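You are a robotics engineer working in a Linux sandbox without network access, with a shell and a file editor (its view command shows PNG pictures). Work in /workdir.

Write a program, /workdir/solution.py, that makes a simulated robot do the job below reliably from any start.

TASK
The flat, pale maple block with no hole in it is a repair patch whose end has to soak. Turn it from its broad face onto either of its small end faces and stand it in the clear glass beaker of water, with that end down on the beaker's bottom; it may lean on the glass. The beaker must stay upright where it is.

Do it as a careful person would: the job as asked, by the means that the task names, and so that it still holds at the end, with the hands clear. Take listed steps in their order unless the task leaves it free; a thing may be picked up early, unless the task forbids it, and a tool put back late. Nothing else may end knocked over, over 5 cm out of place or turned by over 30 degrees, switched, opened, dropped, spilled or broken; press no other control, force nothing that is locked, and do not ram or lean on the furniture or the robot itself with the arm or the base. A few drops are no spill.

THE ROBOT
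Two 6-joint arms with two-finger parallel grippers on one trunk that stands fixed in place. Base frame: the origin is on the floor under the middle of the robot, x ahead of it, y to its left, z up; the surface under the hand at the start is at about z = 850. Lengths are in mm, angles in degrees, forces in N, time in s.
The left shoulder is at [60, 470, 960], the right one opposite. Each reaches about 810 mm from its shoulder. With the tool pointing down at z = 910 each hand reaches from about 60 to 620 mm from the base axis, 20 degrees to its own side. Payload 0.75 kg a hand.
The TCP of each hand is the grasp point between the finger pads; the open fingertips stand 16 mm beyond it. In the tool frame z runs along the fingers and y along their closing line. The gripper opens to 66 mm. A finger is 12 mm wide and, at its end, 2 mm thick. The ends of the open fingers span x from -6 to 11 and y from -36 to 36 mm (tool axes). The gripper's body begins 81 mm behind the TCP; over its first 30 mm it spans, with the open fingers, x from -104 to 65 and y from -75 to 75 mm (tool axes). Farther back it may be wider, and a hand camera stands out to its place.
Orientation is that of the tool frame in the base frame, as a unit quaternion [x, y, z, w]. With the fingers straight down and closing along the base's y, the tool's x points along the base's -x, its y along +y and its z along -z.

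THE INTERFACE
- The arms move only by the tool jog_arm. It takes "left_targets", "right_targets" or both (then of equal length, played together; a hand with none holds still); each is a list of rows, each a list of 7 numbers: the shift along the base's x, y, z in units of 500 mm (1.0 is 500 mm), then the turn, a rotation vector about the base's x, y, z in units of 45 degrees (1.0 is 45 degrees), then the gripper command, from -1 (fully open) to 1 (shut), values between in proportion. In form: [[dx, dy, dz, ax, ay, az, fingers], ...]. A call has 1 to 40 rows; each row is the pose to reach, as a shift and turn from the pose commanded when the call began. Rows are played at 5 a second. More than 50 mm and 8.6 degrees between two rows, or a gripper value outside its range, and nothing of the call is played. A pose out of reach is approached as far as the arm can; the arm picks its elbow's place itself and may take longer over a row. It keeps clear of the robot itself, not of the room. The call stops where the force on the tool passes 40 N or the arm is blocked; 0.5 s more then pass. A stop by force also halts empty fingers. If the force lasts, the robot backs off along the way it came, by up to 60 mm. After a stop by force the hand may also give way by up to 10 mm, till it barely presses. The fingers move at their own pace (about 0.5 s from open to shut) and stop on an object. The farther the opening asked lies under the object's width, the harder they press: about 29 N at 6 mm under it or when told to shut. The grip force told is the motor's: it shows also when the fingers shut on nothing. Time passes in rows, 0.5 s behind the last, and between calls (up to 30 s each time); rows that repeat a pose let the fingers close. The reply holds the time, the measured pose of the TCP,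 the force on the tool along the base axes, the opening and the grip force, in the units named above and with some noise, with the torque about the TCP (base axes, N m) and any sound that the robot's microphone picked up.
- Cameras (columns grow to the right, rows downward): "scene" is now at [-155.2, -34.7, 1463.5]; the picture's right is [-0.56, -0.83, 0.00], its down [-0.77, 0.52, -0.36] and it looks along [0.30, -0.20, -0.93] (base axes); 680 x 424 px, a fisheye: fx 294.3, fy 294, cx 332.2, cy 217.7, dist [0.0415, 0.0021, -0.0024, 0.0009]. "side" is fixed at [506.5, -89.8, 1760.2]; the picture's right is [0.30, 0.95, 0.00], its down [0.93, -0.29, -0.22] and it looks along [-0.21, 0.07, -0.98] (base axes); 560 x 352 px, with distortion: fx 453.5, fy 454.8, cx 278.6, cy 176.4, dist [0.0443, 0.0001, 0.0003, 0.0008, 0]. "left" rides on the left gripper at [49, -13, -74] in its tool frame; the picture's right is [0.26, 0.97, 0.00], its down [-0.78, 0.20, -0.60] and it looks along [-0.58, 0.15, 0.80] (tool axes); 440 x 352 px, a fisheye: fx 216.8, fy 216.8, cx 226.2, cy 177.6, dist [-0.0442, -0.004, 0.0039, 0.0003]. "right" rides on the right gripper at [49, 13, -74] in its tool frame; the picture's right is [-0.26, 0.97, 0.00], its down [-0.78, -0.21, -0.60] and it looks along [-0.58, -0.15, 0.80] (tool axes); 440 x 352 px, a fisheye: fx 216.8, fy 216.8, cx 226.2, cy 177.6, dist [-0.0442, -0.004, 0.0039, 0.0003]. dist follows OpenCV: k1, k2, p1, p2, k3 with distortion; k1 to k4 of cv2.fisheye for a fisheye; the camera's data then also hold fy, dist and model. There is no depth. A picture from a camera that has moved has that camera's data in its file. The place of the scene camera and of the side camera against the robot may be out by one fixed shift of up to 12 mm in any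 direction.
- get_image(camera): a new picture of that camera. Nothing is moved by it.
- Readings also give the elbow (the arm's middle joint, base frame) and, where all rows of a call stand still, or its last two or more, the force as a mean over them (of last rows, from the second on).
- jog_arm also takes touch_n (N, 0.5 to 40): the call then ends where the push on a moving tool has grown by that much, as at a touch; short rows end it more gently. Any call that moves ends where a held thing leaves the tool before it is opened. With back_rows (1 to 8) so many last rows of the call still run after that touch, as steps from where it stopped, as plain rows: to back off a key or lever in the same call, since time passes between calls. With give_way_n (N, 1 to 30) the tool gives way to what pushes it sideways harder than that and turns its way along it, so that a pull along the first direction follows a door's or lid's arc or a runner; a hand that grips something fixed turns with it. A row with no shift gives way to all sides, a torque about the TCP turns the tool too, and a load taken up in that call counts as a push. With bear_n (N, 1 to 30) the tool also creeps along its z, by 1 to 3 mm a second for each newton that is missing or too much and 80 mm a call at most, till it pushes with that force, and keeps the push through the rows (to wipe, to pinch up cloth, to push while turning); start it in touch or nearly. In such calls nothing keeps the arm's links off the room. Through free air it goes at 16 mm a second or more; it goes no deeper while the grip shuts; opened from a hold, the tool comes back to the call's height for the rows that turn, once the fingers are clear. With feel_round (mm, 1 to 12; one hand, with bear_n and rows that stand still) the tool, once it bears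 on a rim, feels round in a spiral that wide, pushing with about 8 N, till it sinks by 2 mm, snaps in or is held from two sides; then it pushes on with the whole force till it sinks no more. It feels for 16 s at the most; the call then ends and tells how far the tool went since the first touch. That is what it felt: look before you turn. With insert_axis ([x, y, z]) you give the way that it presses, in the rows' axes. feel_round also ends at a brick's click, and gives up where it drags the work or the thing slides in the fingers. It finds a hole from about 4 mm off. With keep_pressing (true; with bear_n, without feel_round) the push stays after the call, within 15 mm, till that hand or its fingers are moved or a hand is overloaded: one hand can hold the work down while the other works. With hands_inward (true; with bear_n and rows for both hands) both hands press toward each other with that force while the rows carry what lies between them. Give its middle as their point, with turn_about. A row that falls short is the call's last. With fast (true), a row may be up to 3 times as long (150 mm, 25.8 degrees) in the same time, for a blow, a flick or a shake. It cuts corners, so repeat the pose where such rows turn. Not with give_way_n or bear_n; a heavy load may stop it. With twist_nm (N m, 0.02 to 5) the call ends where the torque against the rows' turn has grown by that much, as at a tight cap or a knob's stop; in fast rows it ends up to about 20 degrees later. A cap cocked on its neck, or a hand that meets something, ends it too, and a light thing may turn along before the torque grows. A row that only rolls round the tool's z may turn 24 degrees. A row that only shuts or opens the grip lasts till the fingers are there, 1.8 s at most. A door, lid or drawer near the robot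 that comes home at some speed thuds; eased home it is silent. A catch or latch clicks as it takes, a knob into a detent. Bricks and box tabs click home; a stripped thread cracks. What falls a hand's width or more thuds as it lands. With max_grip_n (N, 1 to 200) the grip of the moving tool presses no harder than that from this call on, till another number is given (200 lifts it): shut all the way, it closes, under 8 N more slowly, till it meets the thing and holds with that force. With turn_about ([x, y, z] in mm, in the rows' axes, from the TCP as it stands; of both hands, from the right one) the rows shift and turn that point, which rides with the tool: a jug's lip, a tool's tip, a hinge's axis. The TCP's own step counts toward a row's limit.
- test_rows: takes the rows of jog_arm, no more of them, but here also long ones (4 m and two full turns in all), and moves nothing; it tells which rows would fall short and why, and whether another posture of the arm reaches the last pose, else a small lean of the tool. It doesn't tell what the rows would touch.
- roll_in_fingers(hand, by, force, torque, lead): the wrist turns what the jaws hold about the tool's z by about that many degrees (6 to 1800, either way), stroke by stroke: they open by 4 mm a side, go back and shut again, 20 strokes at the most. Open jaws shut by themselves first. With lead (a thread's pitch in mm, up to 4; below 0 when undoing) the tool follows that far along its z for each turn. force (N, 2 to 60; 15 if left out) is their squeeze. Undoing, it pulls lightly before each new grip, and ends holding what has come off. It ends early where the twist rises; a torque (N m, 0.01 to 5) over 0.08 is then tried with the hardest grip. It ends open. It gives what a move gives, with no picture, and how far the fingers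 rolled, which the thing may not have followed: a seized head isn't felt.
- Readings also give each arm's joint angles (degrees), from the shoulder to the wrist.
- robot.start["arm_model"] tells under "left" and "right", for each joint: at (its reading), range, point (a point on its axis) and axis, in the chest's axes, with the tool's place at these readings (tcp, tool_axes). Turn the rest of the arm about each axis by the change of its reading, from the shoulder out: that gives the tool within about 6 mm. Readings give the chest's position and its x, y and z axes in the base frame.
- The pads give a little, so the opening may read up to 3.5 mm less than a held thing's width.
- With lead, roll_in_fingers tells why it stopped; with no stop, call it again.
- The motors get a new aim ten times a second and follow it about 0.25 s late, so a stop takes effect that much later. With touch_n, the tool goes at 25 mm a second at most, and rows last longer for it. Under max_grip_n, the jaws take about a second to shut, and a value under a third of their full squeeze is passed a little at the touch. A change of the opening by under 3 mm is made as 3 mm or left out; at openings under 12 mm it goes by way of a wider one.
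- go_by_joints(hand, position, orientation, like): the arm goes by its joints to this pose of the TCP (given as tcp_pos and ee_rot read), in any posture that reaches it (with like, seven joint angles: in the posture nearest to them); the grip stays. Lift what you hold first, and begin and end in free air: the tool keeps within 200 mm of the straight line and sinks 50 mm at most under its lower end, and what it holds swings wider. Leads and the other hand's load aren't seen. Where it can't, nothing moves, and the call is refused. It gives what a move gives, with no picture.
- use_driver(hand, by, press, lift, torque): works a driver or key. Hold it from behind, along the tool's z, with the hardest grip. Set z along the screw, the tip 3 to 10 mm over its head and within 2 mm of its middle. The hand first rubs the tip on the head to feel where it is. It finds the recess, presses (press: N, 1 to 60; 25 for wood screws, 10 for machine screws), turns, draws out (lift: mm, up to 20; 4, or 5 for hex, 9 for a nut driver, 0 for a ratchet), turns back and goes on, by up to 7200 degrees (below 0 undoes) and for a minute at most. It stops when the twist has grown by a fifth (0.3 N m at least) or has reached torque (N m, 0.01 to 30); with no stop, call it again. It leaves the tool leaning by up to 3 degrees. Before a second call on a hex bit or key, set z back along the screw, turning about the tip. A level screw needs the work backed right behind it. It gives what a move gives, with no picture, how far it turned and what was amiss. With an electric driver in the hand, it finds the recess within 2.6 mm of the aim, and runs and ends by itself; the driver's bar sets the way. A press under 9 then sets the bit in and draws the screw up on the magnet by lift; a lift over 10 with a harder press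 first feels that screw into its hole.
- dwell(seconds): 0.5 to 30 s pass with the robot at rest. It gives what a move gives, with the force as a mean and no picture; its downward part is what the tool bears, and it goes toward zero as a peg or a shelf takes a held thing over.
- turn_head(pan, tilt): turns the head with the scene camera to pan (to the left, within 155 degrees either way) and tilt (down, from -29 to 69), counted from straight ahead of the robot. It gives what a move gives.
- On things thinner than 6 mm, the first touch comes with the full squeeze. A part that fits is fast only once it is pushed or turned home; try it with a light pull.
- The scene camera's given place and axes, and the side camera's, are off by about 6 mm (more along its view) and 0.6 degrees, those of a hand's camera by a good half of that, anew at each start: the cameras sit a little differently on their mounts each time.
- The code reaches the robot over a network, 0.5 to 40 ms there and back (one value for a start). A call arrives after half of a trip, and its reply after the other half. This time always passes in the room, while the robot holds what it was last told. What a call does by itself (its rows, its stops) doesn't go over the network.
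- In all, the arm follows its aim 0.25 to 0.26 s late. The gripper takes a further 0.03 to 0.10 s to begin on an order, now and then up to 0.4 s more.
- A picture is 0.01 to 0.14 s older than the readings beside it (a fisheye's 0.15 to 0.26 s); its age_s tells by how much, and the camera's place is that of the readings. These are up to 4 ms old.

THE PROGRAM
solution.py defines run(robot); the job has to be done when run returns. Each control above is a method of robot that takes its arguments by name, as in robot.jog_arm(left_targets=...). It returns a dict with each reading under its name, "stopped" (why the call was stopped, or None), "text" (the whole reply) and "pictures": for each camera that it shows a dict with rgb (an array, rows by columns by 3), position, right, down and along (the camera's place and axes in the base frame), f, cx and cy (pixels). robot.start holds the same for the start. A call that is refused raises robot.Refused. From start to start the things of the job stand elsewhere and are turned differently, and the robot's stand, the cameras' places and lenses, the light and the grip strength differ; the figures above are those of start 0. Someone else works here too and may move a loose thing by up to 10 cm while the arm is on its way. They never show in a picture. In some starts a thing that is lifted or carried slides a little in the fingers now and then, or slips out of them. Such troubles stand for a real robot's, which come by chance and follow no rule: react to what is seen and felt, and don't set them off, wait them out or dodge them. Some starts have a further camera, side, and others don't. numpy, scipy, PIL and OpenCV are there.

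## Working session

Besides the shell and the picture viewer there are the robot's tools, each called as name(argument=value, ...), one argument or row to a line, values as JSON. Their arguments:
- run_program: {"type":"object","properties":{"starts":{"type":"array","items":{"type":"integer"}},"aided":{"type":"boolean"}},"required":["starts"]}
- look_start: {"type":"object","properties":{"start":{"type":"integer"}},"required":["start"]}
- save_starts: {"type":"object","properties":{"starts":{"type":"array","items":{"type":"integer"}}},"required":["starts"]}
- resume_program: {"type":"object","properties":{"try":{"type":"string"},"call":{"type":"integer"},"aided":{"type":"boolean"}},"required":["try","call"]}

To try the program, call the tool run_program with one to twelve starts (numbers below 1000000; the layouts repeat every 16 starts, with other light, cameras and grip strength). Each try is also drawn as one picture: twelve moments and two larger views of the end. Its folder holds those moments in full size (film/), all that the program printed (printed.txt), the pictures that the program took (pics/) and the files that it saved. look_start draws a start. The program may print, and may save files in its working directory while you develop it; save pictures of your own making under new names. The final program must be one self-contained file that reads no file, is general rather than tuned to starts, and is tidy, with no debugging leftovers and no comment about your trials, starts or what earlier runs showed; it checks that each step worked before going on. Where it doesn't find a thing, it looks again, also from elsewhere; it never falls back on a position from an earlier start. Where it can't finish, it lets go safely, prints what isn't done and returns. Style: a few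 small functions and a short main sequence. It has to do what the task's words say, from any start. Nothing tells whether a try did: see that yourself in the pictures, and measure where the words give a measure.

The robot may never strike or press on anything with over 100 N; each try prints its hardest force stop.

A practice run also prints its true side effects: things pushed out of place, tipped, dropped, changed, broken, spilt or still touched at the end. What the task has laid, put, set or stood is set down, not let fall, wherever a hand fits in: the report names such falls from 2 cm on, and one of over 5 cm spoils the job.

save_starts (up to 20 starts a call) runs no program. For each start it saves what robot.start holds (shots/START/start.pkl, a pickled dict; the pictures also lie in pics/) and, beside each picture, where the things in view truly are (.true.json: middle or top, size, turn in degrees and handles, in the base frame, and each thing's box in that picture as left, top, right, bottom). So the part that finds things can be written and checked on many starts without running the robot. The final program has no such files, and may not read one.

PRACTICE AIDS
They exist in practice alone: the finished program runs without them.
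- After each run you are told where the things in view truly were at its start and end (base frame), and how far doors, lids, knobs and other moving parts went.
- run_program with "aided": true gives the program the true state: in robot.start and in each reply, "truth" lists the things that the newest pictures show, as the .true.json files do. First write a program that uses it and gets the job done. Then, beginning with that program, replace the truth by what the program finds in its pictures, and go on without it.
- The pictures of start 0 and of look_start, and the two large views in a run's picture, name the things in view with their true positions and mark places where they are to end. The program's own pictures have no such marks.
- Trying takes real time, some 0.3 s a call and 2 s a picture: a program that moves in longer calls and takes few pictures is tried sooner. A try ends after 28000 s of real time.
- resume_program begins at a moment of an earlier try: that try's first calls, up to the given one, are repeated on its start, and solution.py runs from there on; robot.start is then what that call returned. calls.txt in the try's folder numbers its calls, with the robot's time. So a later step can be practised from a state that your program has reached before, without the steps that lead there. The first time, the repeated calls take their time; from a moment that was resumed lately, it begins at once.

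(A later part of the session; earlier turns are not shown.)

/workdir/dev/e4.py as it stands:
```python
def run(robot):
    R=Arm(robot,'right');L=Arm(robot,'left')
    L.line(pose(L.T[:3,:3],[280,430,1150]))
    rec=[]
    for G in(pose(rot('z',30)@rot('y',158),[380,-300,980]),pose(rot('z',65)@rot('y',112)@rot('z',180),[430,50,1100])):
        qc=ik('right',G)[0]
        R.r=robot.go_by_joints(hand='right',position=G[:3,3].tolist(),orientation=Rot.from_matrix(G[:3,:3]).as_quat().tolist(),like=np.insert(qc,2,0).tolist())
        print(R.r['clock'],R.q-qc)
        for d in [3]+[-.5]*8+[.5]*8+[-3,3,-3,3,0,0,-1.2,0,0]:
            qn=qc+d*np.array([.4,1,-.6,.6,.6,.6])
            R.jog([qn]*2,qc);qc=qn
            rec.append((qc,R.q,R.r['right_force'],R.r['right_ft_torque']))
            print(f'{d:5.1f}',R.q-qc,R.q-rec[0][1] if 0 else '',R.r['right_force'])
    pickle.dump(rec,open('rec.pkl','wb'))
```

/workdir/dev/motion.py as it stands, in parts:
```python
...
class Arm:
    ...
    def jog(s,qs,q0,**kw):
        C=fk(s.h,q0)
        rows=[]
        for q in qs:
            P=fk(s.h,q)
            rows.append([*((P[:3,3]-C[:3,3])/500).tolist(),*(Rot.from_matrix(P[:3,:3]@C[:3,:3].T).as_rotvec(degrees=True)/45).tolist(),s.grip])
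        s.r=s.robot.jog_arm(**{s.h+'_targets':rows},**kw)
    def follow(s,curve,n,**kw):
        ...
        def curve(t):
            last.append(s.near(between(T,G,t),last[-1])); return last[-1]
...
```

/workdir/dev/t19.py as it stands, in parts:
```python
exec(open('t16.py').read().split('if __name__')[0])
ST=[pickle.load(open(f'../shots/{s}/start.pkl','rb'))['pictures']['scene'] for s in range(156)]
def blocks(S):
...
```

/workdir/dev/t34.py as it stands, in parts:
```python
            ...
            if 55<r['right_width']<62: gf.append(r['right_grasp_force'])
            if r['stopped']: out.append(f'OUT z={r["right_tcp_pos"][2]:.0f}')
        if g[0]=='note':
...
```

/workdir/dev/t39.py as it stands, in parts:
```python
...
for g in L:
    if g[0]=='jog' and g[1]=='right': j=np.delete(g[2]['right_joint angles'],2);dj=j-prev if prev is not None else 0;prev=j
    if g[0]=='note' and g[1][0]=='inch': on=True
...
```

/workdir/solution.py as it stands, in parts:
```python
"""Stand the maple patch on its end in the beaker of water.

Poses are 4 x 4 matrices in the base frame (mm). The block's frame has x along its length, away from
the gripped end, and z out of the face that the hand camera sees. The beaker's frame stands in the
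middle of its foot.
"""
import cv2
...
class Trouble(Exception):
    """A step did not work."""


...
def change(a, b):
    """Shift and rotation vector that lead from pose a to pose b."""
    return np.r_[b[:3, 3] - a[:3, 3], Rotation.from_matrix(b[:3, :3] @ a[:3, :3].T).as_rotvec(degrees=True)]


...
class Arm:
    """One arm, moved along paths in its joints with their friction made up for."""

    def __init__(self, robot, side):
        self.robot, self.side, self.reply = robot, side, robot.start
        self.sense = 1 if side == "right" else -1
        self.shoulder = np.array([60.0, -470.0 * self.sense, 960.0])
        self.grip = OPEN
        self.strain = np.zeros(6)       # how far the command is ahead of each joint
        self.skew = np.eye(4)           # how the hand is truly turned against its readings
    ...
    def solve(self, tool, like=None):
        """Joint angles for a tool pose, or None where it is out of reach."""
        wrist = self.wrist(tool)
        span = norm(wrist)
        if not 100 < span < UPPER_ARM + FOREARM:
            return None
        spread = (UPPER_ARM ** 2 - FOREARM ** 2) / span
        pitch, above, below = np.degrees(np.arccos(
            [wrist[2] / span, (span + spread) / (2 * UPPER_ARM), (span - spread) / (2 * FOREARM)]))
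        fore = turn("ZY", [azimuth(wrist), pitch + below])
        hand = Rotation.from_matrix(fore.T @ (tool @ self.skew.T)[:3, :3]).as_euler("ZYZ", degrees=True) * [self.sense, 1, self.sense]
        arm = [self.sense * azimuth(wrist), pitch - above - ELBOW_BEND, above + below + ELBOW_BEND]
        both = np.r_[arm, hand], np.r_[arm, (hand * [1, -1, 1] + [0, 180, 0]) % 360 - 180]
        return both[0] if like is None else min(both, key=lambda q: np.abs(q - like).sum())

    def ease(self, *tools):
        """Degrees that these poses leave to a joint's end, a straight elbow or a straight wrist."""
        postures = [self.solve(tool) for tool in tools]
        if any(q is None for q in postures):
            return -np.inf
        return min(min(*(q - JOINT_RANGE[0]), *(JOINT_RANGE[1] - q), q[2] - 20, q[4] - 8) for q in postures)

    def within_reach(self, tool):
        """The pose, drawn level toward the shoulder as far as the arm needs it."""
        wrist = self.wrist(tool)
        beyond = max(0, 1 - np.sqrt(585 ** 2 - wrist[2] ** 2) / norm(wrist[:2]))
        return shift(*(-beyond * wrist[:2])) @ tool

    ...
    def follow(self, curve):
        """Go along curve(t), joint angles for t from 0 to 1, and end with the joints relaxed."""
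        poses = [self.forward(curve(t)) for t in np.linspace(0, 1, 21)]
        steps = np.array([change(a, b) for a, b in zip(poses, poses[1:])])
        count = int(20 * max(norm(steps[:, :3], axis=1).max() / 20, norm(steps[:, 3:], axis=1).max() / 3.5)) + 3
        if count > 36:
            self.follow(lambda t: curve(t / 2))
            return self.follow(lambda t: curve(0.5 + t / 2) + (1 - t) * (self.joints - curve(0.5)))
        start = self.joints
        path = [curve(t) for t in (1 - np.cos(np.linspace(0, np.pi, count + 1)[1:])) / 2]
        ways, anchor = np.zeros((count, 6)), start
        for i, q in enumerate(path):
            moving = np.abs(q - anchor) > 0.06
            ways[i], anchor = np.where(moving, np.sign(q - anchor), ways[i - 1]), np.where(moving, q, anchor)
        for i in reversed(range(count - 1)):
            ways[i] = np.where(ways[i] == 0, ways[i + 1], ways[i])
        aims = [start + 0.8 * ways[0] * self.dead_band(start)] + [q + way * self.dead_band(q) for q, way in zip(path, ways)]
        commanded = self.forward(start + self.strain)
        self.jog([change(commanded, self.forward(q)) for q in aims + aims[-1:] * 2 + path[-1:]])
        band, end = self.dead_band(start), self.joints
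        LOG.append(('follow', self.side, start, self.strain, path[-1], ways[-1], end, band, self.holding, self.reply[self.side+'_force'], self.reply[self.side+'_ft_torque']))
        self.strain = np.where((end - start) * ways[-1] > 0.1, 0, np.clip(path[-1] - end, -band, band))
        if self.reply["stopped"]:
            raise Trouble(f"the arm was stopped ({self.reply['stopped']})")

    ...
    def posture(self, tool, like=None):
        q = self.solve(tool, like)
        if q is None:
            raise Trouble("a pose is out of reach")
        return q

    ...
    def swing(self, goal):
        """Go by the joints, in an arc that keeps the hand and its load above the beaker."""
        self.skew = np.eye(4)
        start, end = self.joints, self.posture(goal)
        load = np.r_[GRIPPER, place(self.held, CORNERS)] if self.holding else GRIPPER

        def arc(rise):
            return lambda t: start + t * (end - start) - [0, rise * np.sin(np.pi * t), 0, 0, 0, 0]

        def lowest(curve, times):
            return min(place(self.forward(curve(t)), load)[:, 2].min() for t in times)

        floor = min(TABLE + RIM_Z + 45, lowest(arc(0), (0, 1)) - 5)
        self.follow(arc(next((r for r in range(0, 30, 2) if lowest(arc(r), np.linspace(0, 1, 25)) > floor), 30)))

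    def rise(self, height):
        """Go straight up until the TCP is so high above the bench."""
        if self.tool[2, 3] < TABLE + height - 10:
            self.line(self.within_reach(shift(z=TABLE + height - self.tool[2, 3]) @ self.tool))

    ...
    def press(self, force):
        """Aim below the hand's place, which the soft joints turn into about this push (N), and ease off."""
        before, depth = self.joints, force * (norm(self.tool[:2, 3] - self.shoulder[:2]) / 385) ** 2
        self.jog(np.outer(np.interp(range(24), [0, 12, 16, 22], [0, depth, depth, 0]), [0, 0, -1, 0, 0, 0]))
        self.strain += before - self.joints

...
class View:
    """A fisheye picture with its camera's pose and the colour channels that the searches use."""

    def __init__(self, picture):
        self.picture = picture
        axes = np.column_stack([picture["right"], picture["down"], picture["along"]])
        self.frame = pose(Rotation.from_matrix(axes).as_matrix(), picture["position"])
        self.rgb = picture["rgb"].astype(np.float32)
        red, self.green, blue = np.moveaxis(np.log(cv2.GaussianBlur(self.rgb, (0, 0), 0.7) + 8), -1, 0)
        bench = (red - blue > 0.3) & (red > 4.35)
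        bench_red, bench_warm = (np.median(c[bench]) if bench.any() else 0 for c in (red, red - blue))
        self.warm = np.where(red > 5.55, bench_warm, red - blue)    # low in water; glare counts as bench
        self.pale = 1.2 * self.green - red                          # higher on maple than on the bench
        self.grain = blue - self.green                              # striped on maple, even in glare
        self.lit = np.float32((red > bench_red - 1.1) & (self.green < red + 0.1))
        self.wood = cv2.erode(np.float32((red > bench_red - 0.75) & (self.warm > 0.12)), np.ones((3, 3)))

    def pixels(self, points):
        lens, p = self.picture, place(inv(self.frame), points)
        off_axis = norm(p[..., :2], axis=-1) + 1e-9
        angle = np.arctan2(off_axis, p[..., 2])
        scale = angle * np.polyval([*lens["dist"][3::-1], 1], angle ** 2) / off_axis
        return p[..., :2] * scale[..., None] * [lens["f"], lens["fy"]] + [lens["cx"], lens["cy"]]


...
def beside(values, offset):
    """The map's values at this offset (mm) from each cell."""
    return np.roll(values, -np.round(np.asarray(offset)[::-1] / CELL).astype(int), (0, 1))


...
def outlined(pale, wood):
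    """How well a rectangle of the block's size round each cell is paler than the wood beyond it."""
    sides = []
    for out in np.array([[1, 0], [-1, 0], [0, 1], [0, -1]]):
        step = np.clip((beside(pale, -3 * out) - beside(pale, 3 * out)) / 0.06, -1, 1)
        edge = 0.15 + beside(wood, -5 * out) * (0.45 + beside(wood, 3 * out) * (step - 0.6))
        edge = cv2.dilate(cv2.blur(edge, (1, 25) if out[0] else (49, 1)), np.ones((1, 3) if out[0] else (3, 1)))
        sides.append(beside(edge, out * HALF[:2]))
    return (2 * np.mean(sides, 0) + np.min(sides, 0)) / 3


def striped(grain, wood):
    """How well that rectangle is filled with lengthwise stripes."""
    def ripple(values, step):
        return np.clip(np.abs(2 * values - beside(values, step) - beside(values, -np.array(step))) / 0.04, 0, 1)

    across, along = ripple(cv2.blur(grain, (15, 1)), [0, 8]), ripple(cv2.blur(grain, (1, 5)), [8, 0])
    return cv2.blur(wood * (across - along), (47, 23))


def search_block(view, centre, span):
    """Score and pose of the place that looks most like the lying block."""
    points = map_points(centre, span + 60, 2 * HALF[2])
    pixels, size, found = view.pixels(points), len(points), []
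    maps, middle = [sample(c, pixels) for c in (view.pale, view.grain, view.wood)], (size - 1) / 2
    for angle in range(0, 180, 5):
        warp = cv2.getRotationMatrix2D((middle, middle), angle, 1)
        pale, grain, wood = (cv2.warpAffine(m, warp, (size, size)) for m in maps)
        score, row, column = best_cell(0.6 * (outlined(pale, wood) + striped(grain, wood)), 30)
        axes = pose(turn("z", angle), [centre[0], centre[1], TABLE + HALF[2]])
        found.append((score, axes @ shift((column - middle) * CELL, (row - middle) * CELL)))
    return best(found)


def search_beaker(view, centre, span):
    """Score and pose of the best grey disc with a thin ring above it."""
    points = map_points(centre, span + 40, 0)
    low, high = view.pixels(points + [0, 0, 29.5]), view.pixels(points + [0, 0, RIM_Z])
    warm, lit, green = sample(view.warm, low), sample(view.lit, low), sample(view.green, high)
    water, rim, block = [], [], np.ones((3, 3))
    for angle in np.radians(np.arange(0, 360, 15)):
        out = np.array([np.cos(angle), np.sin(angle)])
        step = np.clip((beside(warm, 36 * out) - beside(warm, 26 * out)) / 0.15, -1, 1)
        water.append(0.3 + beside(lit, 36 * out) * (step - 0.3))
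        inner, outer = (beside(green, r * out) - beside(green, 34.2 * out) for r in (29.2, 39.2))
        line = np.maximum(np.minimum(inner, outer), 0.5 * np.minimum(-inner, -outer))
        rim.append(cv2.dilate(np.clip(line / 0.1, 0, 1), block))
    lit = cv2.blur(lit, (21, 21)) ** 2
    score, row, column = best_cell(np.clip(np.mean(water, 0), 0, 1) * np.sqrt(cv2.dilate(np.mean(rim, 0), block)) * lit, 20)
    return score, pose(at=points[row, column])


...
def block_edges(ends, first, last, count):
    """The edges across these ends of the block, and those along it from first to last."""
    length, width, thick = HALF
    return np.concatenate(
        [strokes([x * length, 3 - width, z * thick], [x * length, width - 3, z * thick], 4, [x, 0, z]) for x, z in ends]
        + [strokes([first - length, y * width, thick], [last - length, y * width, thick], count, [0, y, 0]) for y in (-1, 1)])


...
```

```bash
cd /workdir/dev; cp main.py main_v4.py; cat > main.py <<'E'
"""Stand the maple patch on its end in the beaker of water.

The head's camera finds both things roughly; the right hand's camera guides the grasp and the way into the beaker.
Poses are 4 x 4 matrices in the base frame (mm). The block's frame has x along its length, away from the gripped
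end, and z out of the face that the hand's camera sees. The beaker's frame stands in the middle of its foot.
"""
import cv2
import numpy as np
from numpy.linalg import inv, norm
from scipy.optimize import least_squares
from scipy.spatial.transform import Rotation

TABLE = 850.0
HALF = np.array([55.0, 30.0, 6.0])                  # half the block's size
RIM_R, RIM_Z, FLOOR_Z = 35.5, 94.0, 4.0             # the beaker
WATER_R, WATER_Z = 33.0, 24.0
WORKPLACE, WORKPLACE_SPAN = (430.0, -20.0), 300.0   # the part of the bench that is searched

UPPER_ARM, FOREARM, HAND, ELBOW_BEND = 305.9, 300.0, 200.0, 11.31
JOINT_RANGE = np.array([[-175, -104, 2, -175, -105, -175], [175, 70, 178, 175, 126, 175]])
OPEN, SHUT = -1.0, 1.0
ATTEMPTS = 10


class Trouble(Exception):
    """A step did not work."""


def require(condition, trouble):
    if not condition:
        raise Trouble(trouble)


def best(rated):
    return max(rated, key=lambda pair: pair[0])


# ---------------------------------------------------------------- geometry

def pose(axes=np.eye(3), at=(0, 0, 0)):
    matrix = np.eye(4)
    matrix[:3, :3], matrix[:3, 3] = axes, at
    return matrix


def turn(axes, degrees):
    return Rotation.from_euler(axes, degrees, degrees=True).as_matrix()


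def spin(vector):
    return Rotation.from_rotvec(vector, degrees=True).as_matrix()


def shift(x=0.0, y=0.0, z=0.0):
    return pose(at=(x, y, z))


def nudge(step):
    return pose(spin(step[3:]), step[:3])


def change(a, b):
    """Shift and rotation vector that lead from pose a to pose b."""
    return np.r_[b[:3, 3] - a[:3, 3], Rotation.from_matrix(b[:3, :3] @ a[:3, :3].T).as_rotvec(degrees=True)]


def place(frame, points):
    return np.asarray(points, float) @ frame[:3, :3].T + frame[:3, 3]


def azimuth(vector):
    return np.degrees(np.arctan2(vector[1], vector[0]))


# The tool in the block's frame. It leans, so that the gripper's body clears the bench when the block hangs.
LEANING = turn("y", 180 - 22)
GRASP = pose(LEANING, [-41, 0, 0.5] - LEANING @ [-1.9, 0, 17.3])
HANGING = turn("y", 90) @ turn("x", 180)
CORNERS = HALF * [[x, y, z] for x in (-1, 1) for y in (-1, 1) for z in (-1, 1)]
GRIPPER = np.array([[x, y, z]
                    for z, back, front, wide in ((17, -2, 11, 36), (-15, -12, 18, 48), (-48, -24, 25, 62),
                                                 (-81, -104, 65, 75), (-130, -104, 65, 75))
                    for x in np.linspace(back, front, 7) for y in np.linspace(-wide, wide, 7)])


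# ---------------------------------------------------------------- the arm

def directions(start, path):
    """For each point of a path and each joint: the way that the joint last moved, or else will first move."""
    ways, anchor = np.zeros((len(path), 6)), start
    for i, q in enumerate(path):
        moving = np.abs(q - anchor) > 0.06
        ways[i], anchor = np.where(moving, np.sign(q - anchor), ways[i - 1]), np.where(moving, q, anchor)
    for i in reversed(range(len(path) - 1)):
        ways[i] = np.where(ways[i] == 0, ways[i + 1], ways[i])
    return ways


class Arm:
    """One arm, moved along paths in its joints with their friction made up for."""

    def __init__(self, robot, side):
        self.robot, self.side, self.reply = robot, side, robot.start
        self.sense = 1 if side == "right" else -1
        self.shoulder = np.array([60.0, -470.0 * self.sense, 960.0])
        self.grip = OPEN
        self.strain = np.zeros(6)       # how far the command is ahead of each joint
        self.skew = np.eye(4)           # how the hand is truly turned against its readings
        self.mount = None               # the hand's camera in the tool frame
        self.held = None                # the block in the tool frame
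        self.source = None              # the tool's pose where it took the block

    @property
    def tool(self):
        turned, at = self.reply[self.side + "_ee_rot"], self.reply[self.side + "_tcp_pos"]
        return pose(Rotation.from_quat(turned).as_matrix(), at) @ self.skew

    @property
    def block(self):
        return self.tool @ self.held

    @property
    def width(self):
        return self.reply[self.side + "_width"]

    @property
    def holding(self):
        return self.grip == SHUT and abs(self.width - 2 * HALF[1]) < 4.5

    @property
    def joints(self):
        read = np.delete(self.reply[self.side + "_joint angles"], 2)
        exact = self.solve(self.tool, read)
        return exact if exact is not None and np.abs(exact - read).max() < 0.6 else read

    def forward(self, q):
        swivel = turn("z", self.sense * q[0])
        upper, fore = swivel @ turn("y", q[1] + ELBOW_BEND), swivel @ turn("y", q[1] + q[2])
        hand = fore @ turn("ZYZ", q[3:] * [self.sense, 1, self.sense])
        tcp = self.shoulder + UPPER_ARM * upper[:, 2] + FOREARM * fore[:, 2] + HAND * hand[:, 2]
        return pose(hand, tcp) @ self.skew

    def wrist(self, tool):
        return place(tool @ self.skew.T, [0, 0, -HAND]) - self.shoulder

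    def solve(self, tool, like=None):
        """Joint angles for a tool pose, or None where it is out of reach."""
        wrist = self.wrist(tool)
        span = norm(wrist)
        if not 100 < span < UPPER_ARM + FOREARM:
            return None
        spread = (UPPER_ARM ** 2 - FOREARM ** 2) / span
        pitch, above, below = np.degrees(np.arccos(
            [wrist[2] / span, (span + spread) / (2 * UPPER_ARM), (span - spread) / (2 * FOREARM)]))
        bend = turn("ZY", [azimuth(wrist), pitch + below]).T @ (tool @ self.skew.T)[:3, :3]
        hand = Rotation.from_matrix(bend).as_euler("ZYZ", degrees=True) * [self.sense, 1, self.sense]
        arm = [self.sense * azimuth(wrist), pitch - above - ELBOW_BEND, above + below + ELBOW_BEND]
        both = np.r_[arm, hand], np.r_[arm, (hand * [1, -1, 1] + [0, 180, 0]) % 360 - 180]
        return both[0] if like is None else min(both, key=lambda q: np.abs(q - like).sum())

    def posture(self, tool, like=None):
        q = self.solve(tool, like)
        require(q is not None, "a pose is out of reach")
        return q

    def ease(self, *tools):
        """Degrees that these poses leave to a joint's end, a straight elbow or a straight wrist."""
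        postures = [self.solve(tool) for tool in tools]
        if any(q is None for q in postures):
            return -np.inf
        return min(min(*(q - JOINT_RANGE[0]), *(JOINT_RANGE[1] - q), q[2] - 20, q[4] - 8) for q in postures)

    def within_reach(self, tool):
        """The pose, drawn level toward the shoulder as far as the arm needs it."""
        wrist = self.wrist(tool)
        beyond = max(0, 1 - np.sqrt(585 ** 2 - wrist[2] ** 2) / norm(wrist[:2]))
        return shift(*(-beyond * wrist[:2])) @ tool

    def dead_band(self, q):
        """Degrees by which the command has to lead each joint before it moves."""
        return np.array([0.12, 0.45 + 0.0016 * norm(self.wrist(self.forward(q))[:2]), 0.45, 0.12, 0.25, 0.15])

    def jog(self, changes):
        rows = [[*(c[:3] / 500).tolist(), *(c[3:] / 45).tolist(), self.grip] for c in changes]
        try:
            self.reply = self.robot.jog_arm(**{self.side + "_targets": rows})
        except self.robot.Refused as refusal:
            raise Trouble(f"a move was refused ({refusal})") from refusal

    def follow(self, curve):
        """Go along curve(t), joint angles for t from 0 to 1, and end with the joints relaxed."""
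        poses = [self.forward(curve(t)) for t in np.linspace(0, 1, 21)]
        steps = np.array([change(a, b) for a, b in zip(poses, poses[1:])])
        count = int(20 * max(norm(steps[:, :3], axis=1).max() / 20, norm(steps[:, 3:], axis=1).max() / 3.5)) + 3
        if count > 36:
            self.follow(lambda t: curve(t / 2))
            self.follow(lambda t: curve(0.5 + t / 2) + (1 - t) * (self.joints - curve(0.5)))
            return
        start, path = self.joints, [curve(t) for t in (1 - np.cos(np.linspace(0, np.pi, count + 1)[1:])) / 2]
        band, ways = self.dead_band(start), directions(start, path)
        aims = [start + 0.8 * ways[0] * band] + [q + way * self.dead_band(q) for q, way in zip(path, ways)]
        commanded = self.forward(start + self.strain)
        self.jog([change(commanded, self.forward(q)) for q in aims + aims[-1:] * 2 + path[-1:]])
        followed = (self.joints - start) * ways[-1] > 0.1
        self.strain = np.where(followed | bool(self.reply["stopped"]), 0, np.clip(path[-1] - self.joints, -band, band))
        require(not self.reply["stopped"], self.reply["stopped"])

    def line(self, goal):
        start, like = self.tool, self.joints
        way = change(start, goal)
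        self.follow(lambda t: self.posture(pose(spin(t * way[3:]) @ start[:3, :3], start[:3, 3] + t * way[:3]), like))

    def swing(self, goal):
        """Go by the joints, in an arc that keeps the hand and its load above the beaker."""
        self.skew = np.eye(4)
        start, end = self.joints, self.posture(goal)
        load = np.r_[GRIPPER, place(self.held, CORNERS)] if self.holding else GRIPPER

        def arc(rise):
            return lambda t: start + t * (end - start) - [0, rise * np.sin(np.pi * t), 0, 0, 0, 0]

        def lowest(curve, samples):
            return min(place(self.forward(curve(t)), load)[:, 2].min() for t in np.linspace(0, 1, samples))

        floor = min(TABLE + RIM_Z + 45, lowest(arc(0), 2) - 5)
        self.follow(arc(next((rise for rise in range(0, 30, 2) if lowest(arc(rise), 25) > floor), 30)))

    def rise(self, height):
        """Go straight up until the TCP is so high above the bench."""
        if self.tool[2, 3] < TABLE + height - 10:
            self.line(self.within_reach(shift(z=TABLE + height - self.tool[2, 3]) @ self.tool))

    def park(self, aside=430):
        self.rise(200)
        self.swing(pose(turn("y", 180), [280, -aside * self.sense, TABLE + 300]))

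    def inch(self, miss):
        """Make miss(tool) small with as few joints as will do, since each adds its own error."""
        start, now = self.joints, miss(self.tool)
        slopes = np.column_stack([miss(self.forward(start + step)) - now for step in np.eye(6)])
        steps = [np.linalg.pinv(slopes * used) @ -now for used in np.ndindex(2, 2, 1, 1, 1, 2) if any(used)]
        step = min(steps, key=lambda s: norm(miss(self.forward(start + s))) + sum(0.5 * (abs(s) > 1e-6) + 0.1 * abs(s)))
        self.follow(lambda t: start + t * step)

    def press(self, force):
        """Aim below the hand's place, which the soft joints turn into about this push (N), and ease off."""
        before, depth = self.joints, force * (norm(self.tool[:2, 3] - self.shoulder[:2]) / 385) ** 2
        self.jog(np.outer(np.interp(range(24), [0, 12, 16, 22], [0, depth, depth, 0]), [0, 0, -1, 0, 0, 0]))
        self.strain = np.zeros(6) if self.reply["stopped"] else self.strain + before - self.joints

    def fingers(self, grip):
        self.grip = grip
        self.jog(np.zeros((5, 6)))

    def level(self, thing):
        """A thing on the bench is level, so its seeming tilt is the hand's: correct the hand; give the thing's pose."""
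        tool, tilt = self.tool, np.degrees(np.cross(thing[:3, 2], [0, 0, 1]))
        self.skew = self.skew @ pose(spin(tilt @ tool[:3, :3]))
        return self.tool @ inv(tool) @ thing

    def look(self):
        view = View(self.robot.get_image(camera=self.side)["pictures"][self.side])
        if self.mount is not None:
            view.frame = self.tool @ self.mount
        return view


# ---------------------------------------------------------------- pictures

class View:
    """A fisheye picture with its camera's pose and the colour channels that the searches use."""

    def __init__(self, picture):
        self.picture = picture
        axes = np.column_stack([picture["right"], picture["down"], picture["along"]])
        self.frame = pose(Rotation.from_matrix(axes).as_matrix(), picture["position"])
        self.rgb = picture["rgb"].astype(np.float32)
        red, self.green, blue = np.moveaxis(np.log(cv2.GaussianBlur(self.rgb, (0, 0), 0.7) + 8), -1, 0)
        bench = (red - blue > 0.3) & (red > 4.35)
        bench_red, bench_warm = (np.median(c[bench]) if bench.any() else 0 for c in (red, red - blue))
        self.warm = np.where(red > 5.55, bench_warm, red - blue)    # low in water; glare counts as bench
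        self.pale = 1.2 * self.green - red                          # higher on maple than on the bench
        self.grain = blue - self.green                              # striped on maple, even in glare
        self.lit = np.float32((red > bench_red - 1.1) & (self.green < red + 0.1))
        self.wood = cv2.erode(np.float32((red > bench_red - 0.75) & (self.warm > 0.12)), np.ones((3, 3)))

    def pixels(self, points):
        lens, p = self.picture, place(inv(self.frame), points)
        off_axis = norm(p[..., :2], axis=-1) + 1e-9
        angle = np.arctan2(off_axis, p[..., 2])
        scale = angle * np.polyval([*lens["dist"][3::-1], 1], angle ** 2) / off_axis
        return p[..., :2] * scale[..., None] * [lens["f"], lens["fy"]] + [lens["cx"], lens["cy"]]


def sample(channel, pixels):
    flat = pixels.astype(np.float32).reshape(-1, pixels.shape[-2], 2)
    return cv2.remap(channel, flat, None, cv2.INTER_LINEAR).reshape(pixels.shape[:-1] + channel.shape[2:])


# ---------------------------------------------------------------- coarse searches, in maps of the bench from above

CELL = 2.0


def map_points(centre, span, height):
    ticks = np.arange(-span, span + 1, CELL)
    x, y = np.meshgrid(centre[0] + ticks, centre[1] + ticks)
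    return np.stack([x, y, np.full_like(x, TABLE + height)], -1)


def beside(values, offset):
    """The map's values at this offset (mm) from each cell."""
    return np.roll(values, -np.round(np.asarray(offset)[::-1] / CELL).astype(int), (0, 1))


def best_cell(score, border):
    inner = score[border:-border, border:-border]
    row, column = np.add(np.unravel_index(inner.argmax(), inner.shape), border)
    return float(score[row, column]), row, column


def outlined(pale, wood):
    """How well a rectangle of the block's size round each cell is paler than the wood beyond it."""
    sides = []
    for out in np.array([[1, 0], [-1, 0], [0, 1], [0, -1]]):
        step = np.clip((beside(pale, -3 * out) - beside(pale, 3 * out)) / 0.06, -1, 1)
        edge = 0.15 + beside(wood, -5 * out) * (0.45 + beside(wood, 3 * out) * (step - 0.6))
        edge = cv2.dilate(cv2.blur(edge, (1, 25) if out[0] else (49, 1)), np.ones((1, 3) if out[0] else (3, 1)))
        sides.append(beside(edge, out * HALF[:2]))
    return (2 * np.mean(sides, 0) + np.min(sides, 0)) / 3


def striped(grain, wood):
    """How well that rectangle is filled with lengthwise stripes."""
    def ripple(values, x, y):
        return np.clip(np.abs(2 * values - beside(values, [x, y]) - beside(values, [-x, -y])) / 0.04, 0, 1)

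    across, along = ripple(cv2.blur(grain, (15, 1)), 0, 8), ripple(cv2.blur(grain, (1, 5)), 8, 0)
    return cv2.blur(wood * (across - along), (47, 23))


def search_block(view, centre, span):
    """Score and pose of the place that looks most like the lying block."""
    points = map_points(centre, span + 60, 2 * HALF[2])
    pixels, size, found = view.pixels(points), len(points), []
    maps, middle = [sample(c, pixels) for c in (view.pale, view.grain, view.wood)], (size - 1) / 2
    for angle in range(0, 180, 5):
        warp = cv2.getRotationMatrix2D((middle, middle), angle, 1)
        pale, grain, wood = (cv2.warpAffine(m, warp, (size, size)) for m in maps)
        score, row, column = best_cell(0.6 * (outlined(pale, wood) + striped(grain, wood)), 30)
        frame = pose(turn("z", angle), [centre[0], centre[1], TABLE + HALF[2]])
        found.append((score, frame @ shift((column - middle) * CELL, (row - middle) * CELL)))
    return best(found)


def search_beaker(view, centre, span):
    """Score and pose of the best grey disc with a thin ring above it."""
    points = map_points(centre, span + 40, 0)
    low, high = view.pixels(points + [0, 0, 29.5]), view.pixels(points + [0, 0, RIM_Z])
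    warm, lit, green = sample(view.warm, low), sample(view.lit, low), sample(view.green, high)
    water, rim, slack = [], [], np.ones((3, 3))
    for angle in np.radians(np.arange(0, 360, 15)):
        out = np.array([np.cos(angle), np.sin(angle)])
        step = np.clip((beside(warm, 36 * out) - beside(warm, 26 * out)) / 0.15, -1, 1)
        water.append(0.3 + beside(lit, 36 * out) * (step - 0.3))
        inner, outer = (beside(green, r * out) - beside(green, 34.2 * out) for r in (29.2, 39.2))
        line = np.maximum(np.minimum(inner, outer), 0.5 * np.minimum(-inner, -outer))
        rim.append(cv2.dilate(np.clip(line / 0.1, 0, 1), slack))
    water, rim = np.clip(np.mean(water, 0), 0, 1), cv2.dilate(np.mean(rim, 0), slack)
    score, row, column = best_cell(water * np.sqrt(rim) * cv2.blur(lit, (21, 21)) ** 2, 20)
    return score, pose(at=points[row, column])


# ---------------------------------------------------------------- fine fits of a thing's edges
# A model is a set of strokes: a few points along an edge, and the same points moved outward.
# A cue rates the places across each stroke for how much they look like that edge.

def strokes(a, b, count, outward):
    along = np.linspace(a, b, count * 8).reshape(count, 8, 3)
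    return np.stack([along, along + outward], 1)


def ring(radius, height, count):
    angle = np.linspace(-np.pi, np.pi, 3 * count, endpoint=False).reshape(count, 3, 1)
    out = np.concatenate([np.cos(angle), np.sin(angle), 0 * angle], -1)
    return np.stack([radius * out, (radius + 1) * out], 1) + [0, 0, height]


def block_edges(ends, first, last, count):
    """The edges across these ends of the block, and those along it from first to last."""
    long, wide, thick = HALF
    across = [strokes([x * long, 3 - wide, z * thick], [x * long, wide - 3, z * thick], 4, [x, 0, z]) for x, z in ends]
    along = [strokes([first - long, y, thick], [last - long, y, thick], count, [0, y / wide, 0]) for y in (-wide, wide)]
    return np.concatenate(across + along)


def finger_edges(width):
    edges = []
    for side in (1, -1):
        front, back = np.array([[x, side * (width / 2 + 0.5), 17.3] for x in (8.1, -1.9)])
        inner, outer = np.array([[-0.35, 0.09 * side, -1], [0.21, 0.42 * side, -1]])
        corner = front + [0, 1.6 * side, 0]
        edges += [strokes(front - [2, 0, 0], back + [2, 0, 0], 2, [0, 0, 1]),
                  strokes(back + 2 * inner, back + 26 * inner, 4, [-1, 0, 0]),
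                  strokes(corner + 2 * outer, corner + 20 * outer, 4, [1, 0, 0])]
    return np.concatenate(edges)


END_SIDES = np.concatenate([strokes(HALF * [-1, y, -0.8], HALF * [-1, y, 0.8], 2, [0, y, 0]) for y in (-1, 1)])
FACE_EDGES = block_edges([(-1, 1), (1, 1)], 3, 107, 6)
HELD_EDGES = block_edges([(-1, 1), (-1, -1), (1, 1)], 18, 107, 6)
LYING_EDGES = np.r_[HELD_EDGES, block_edges([], 2, 18, 2), END_SIDES]
END_EDGES = np.r_[block_edges([(-1, 1), (-1, -1)], 2, 18, 2), END_SIDES]
RIM_EDGES, WATER_EDGES = ring(RIM_R, RIM_Z, 48), ring(WATER_R, WATER_Z, 24)


def rising(channel, across, gap=2):
    profile = sample(channel, across).mean(1)
    return np.roll(profile, -gap, 1) - np.roll(profile, gap, 1)


E
sed -n '/^def darker_inside/,/^def greyer_inside/p' main_v4.py
```

```text
def darker_inside(view, across):
    return np.tanh(rising(view.rgb, across)[..., 1] / 50)


def finger_cue(view, across):
    return rising(view.rgb, across)[..., 0] / 200


def greyer_inside(view, across):
```

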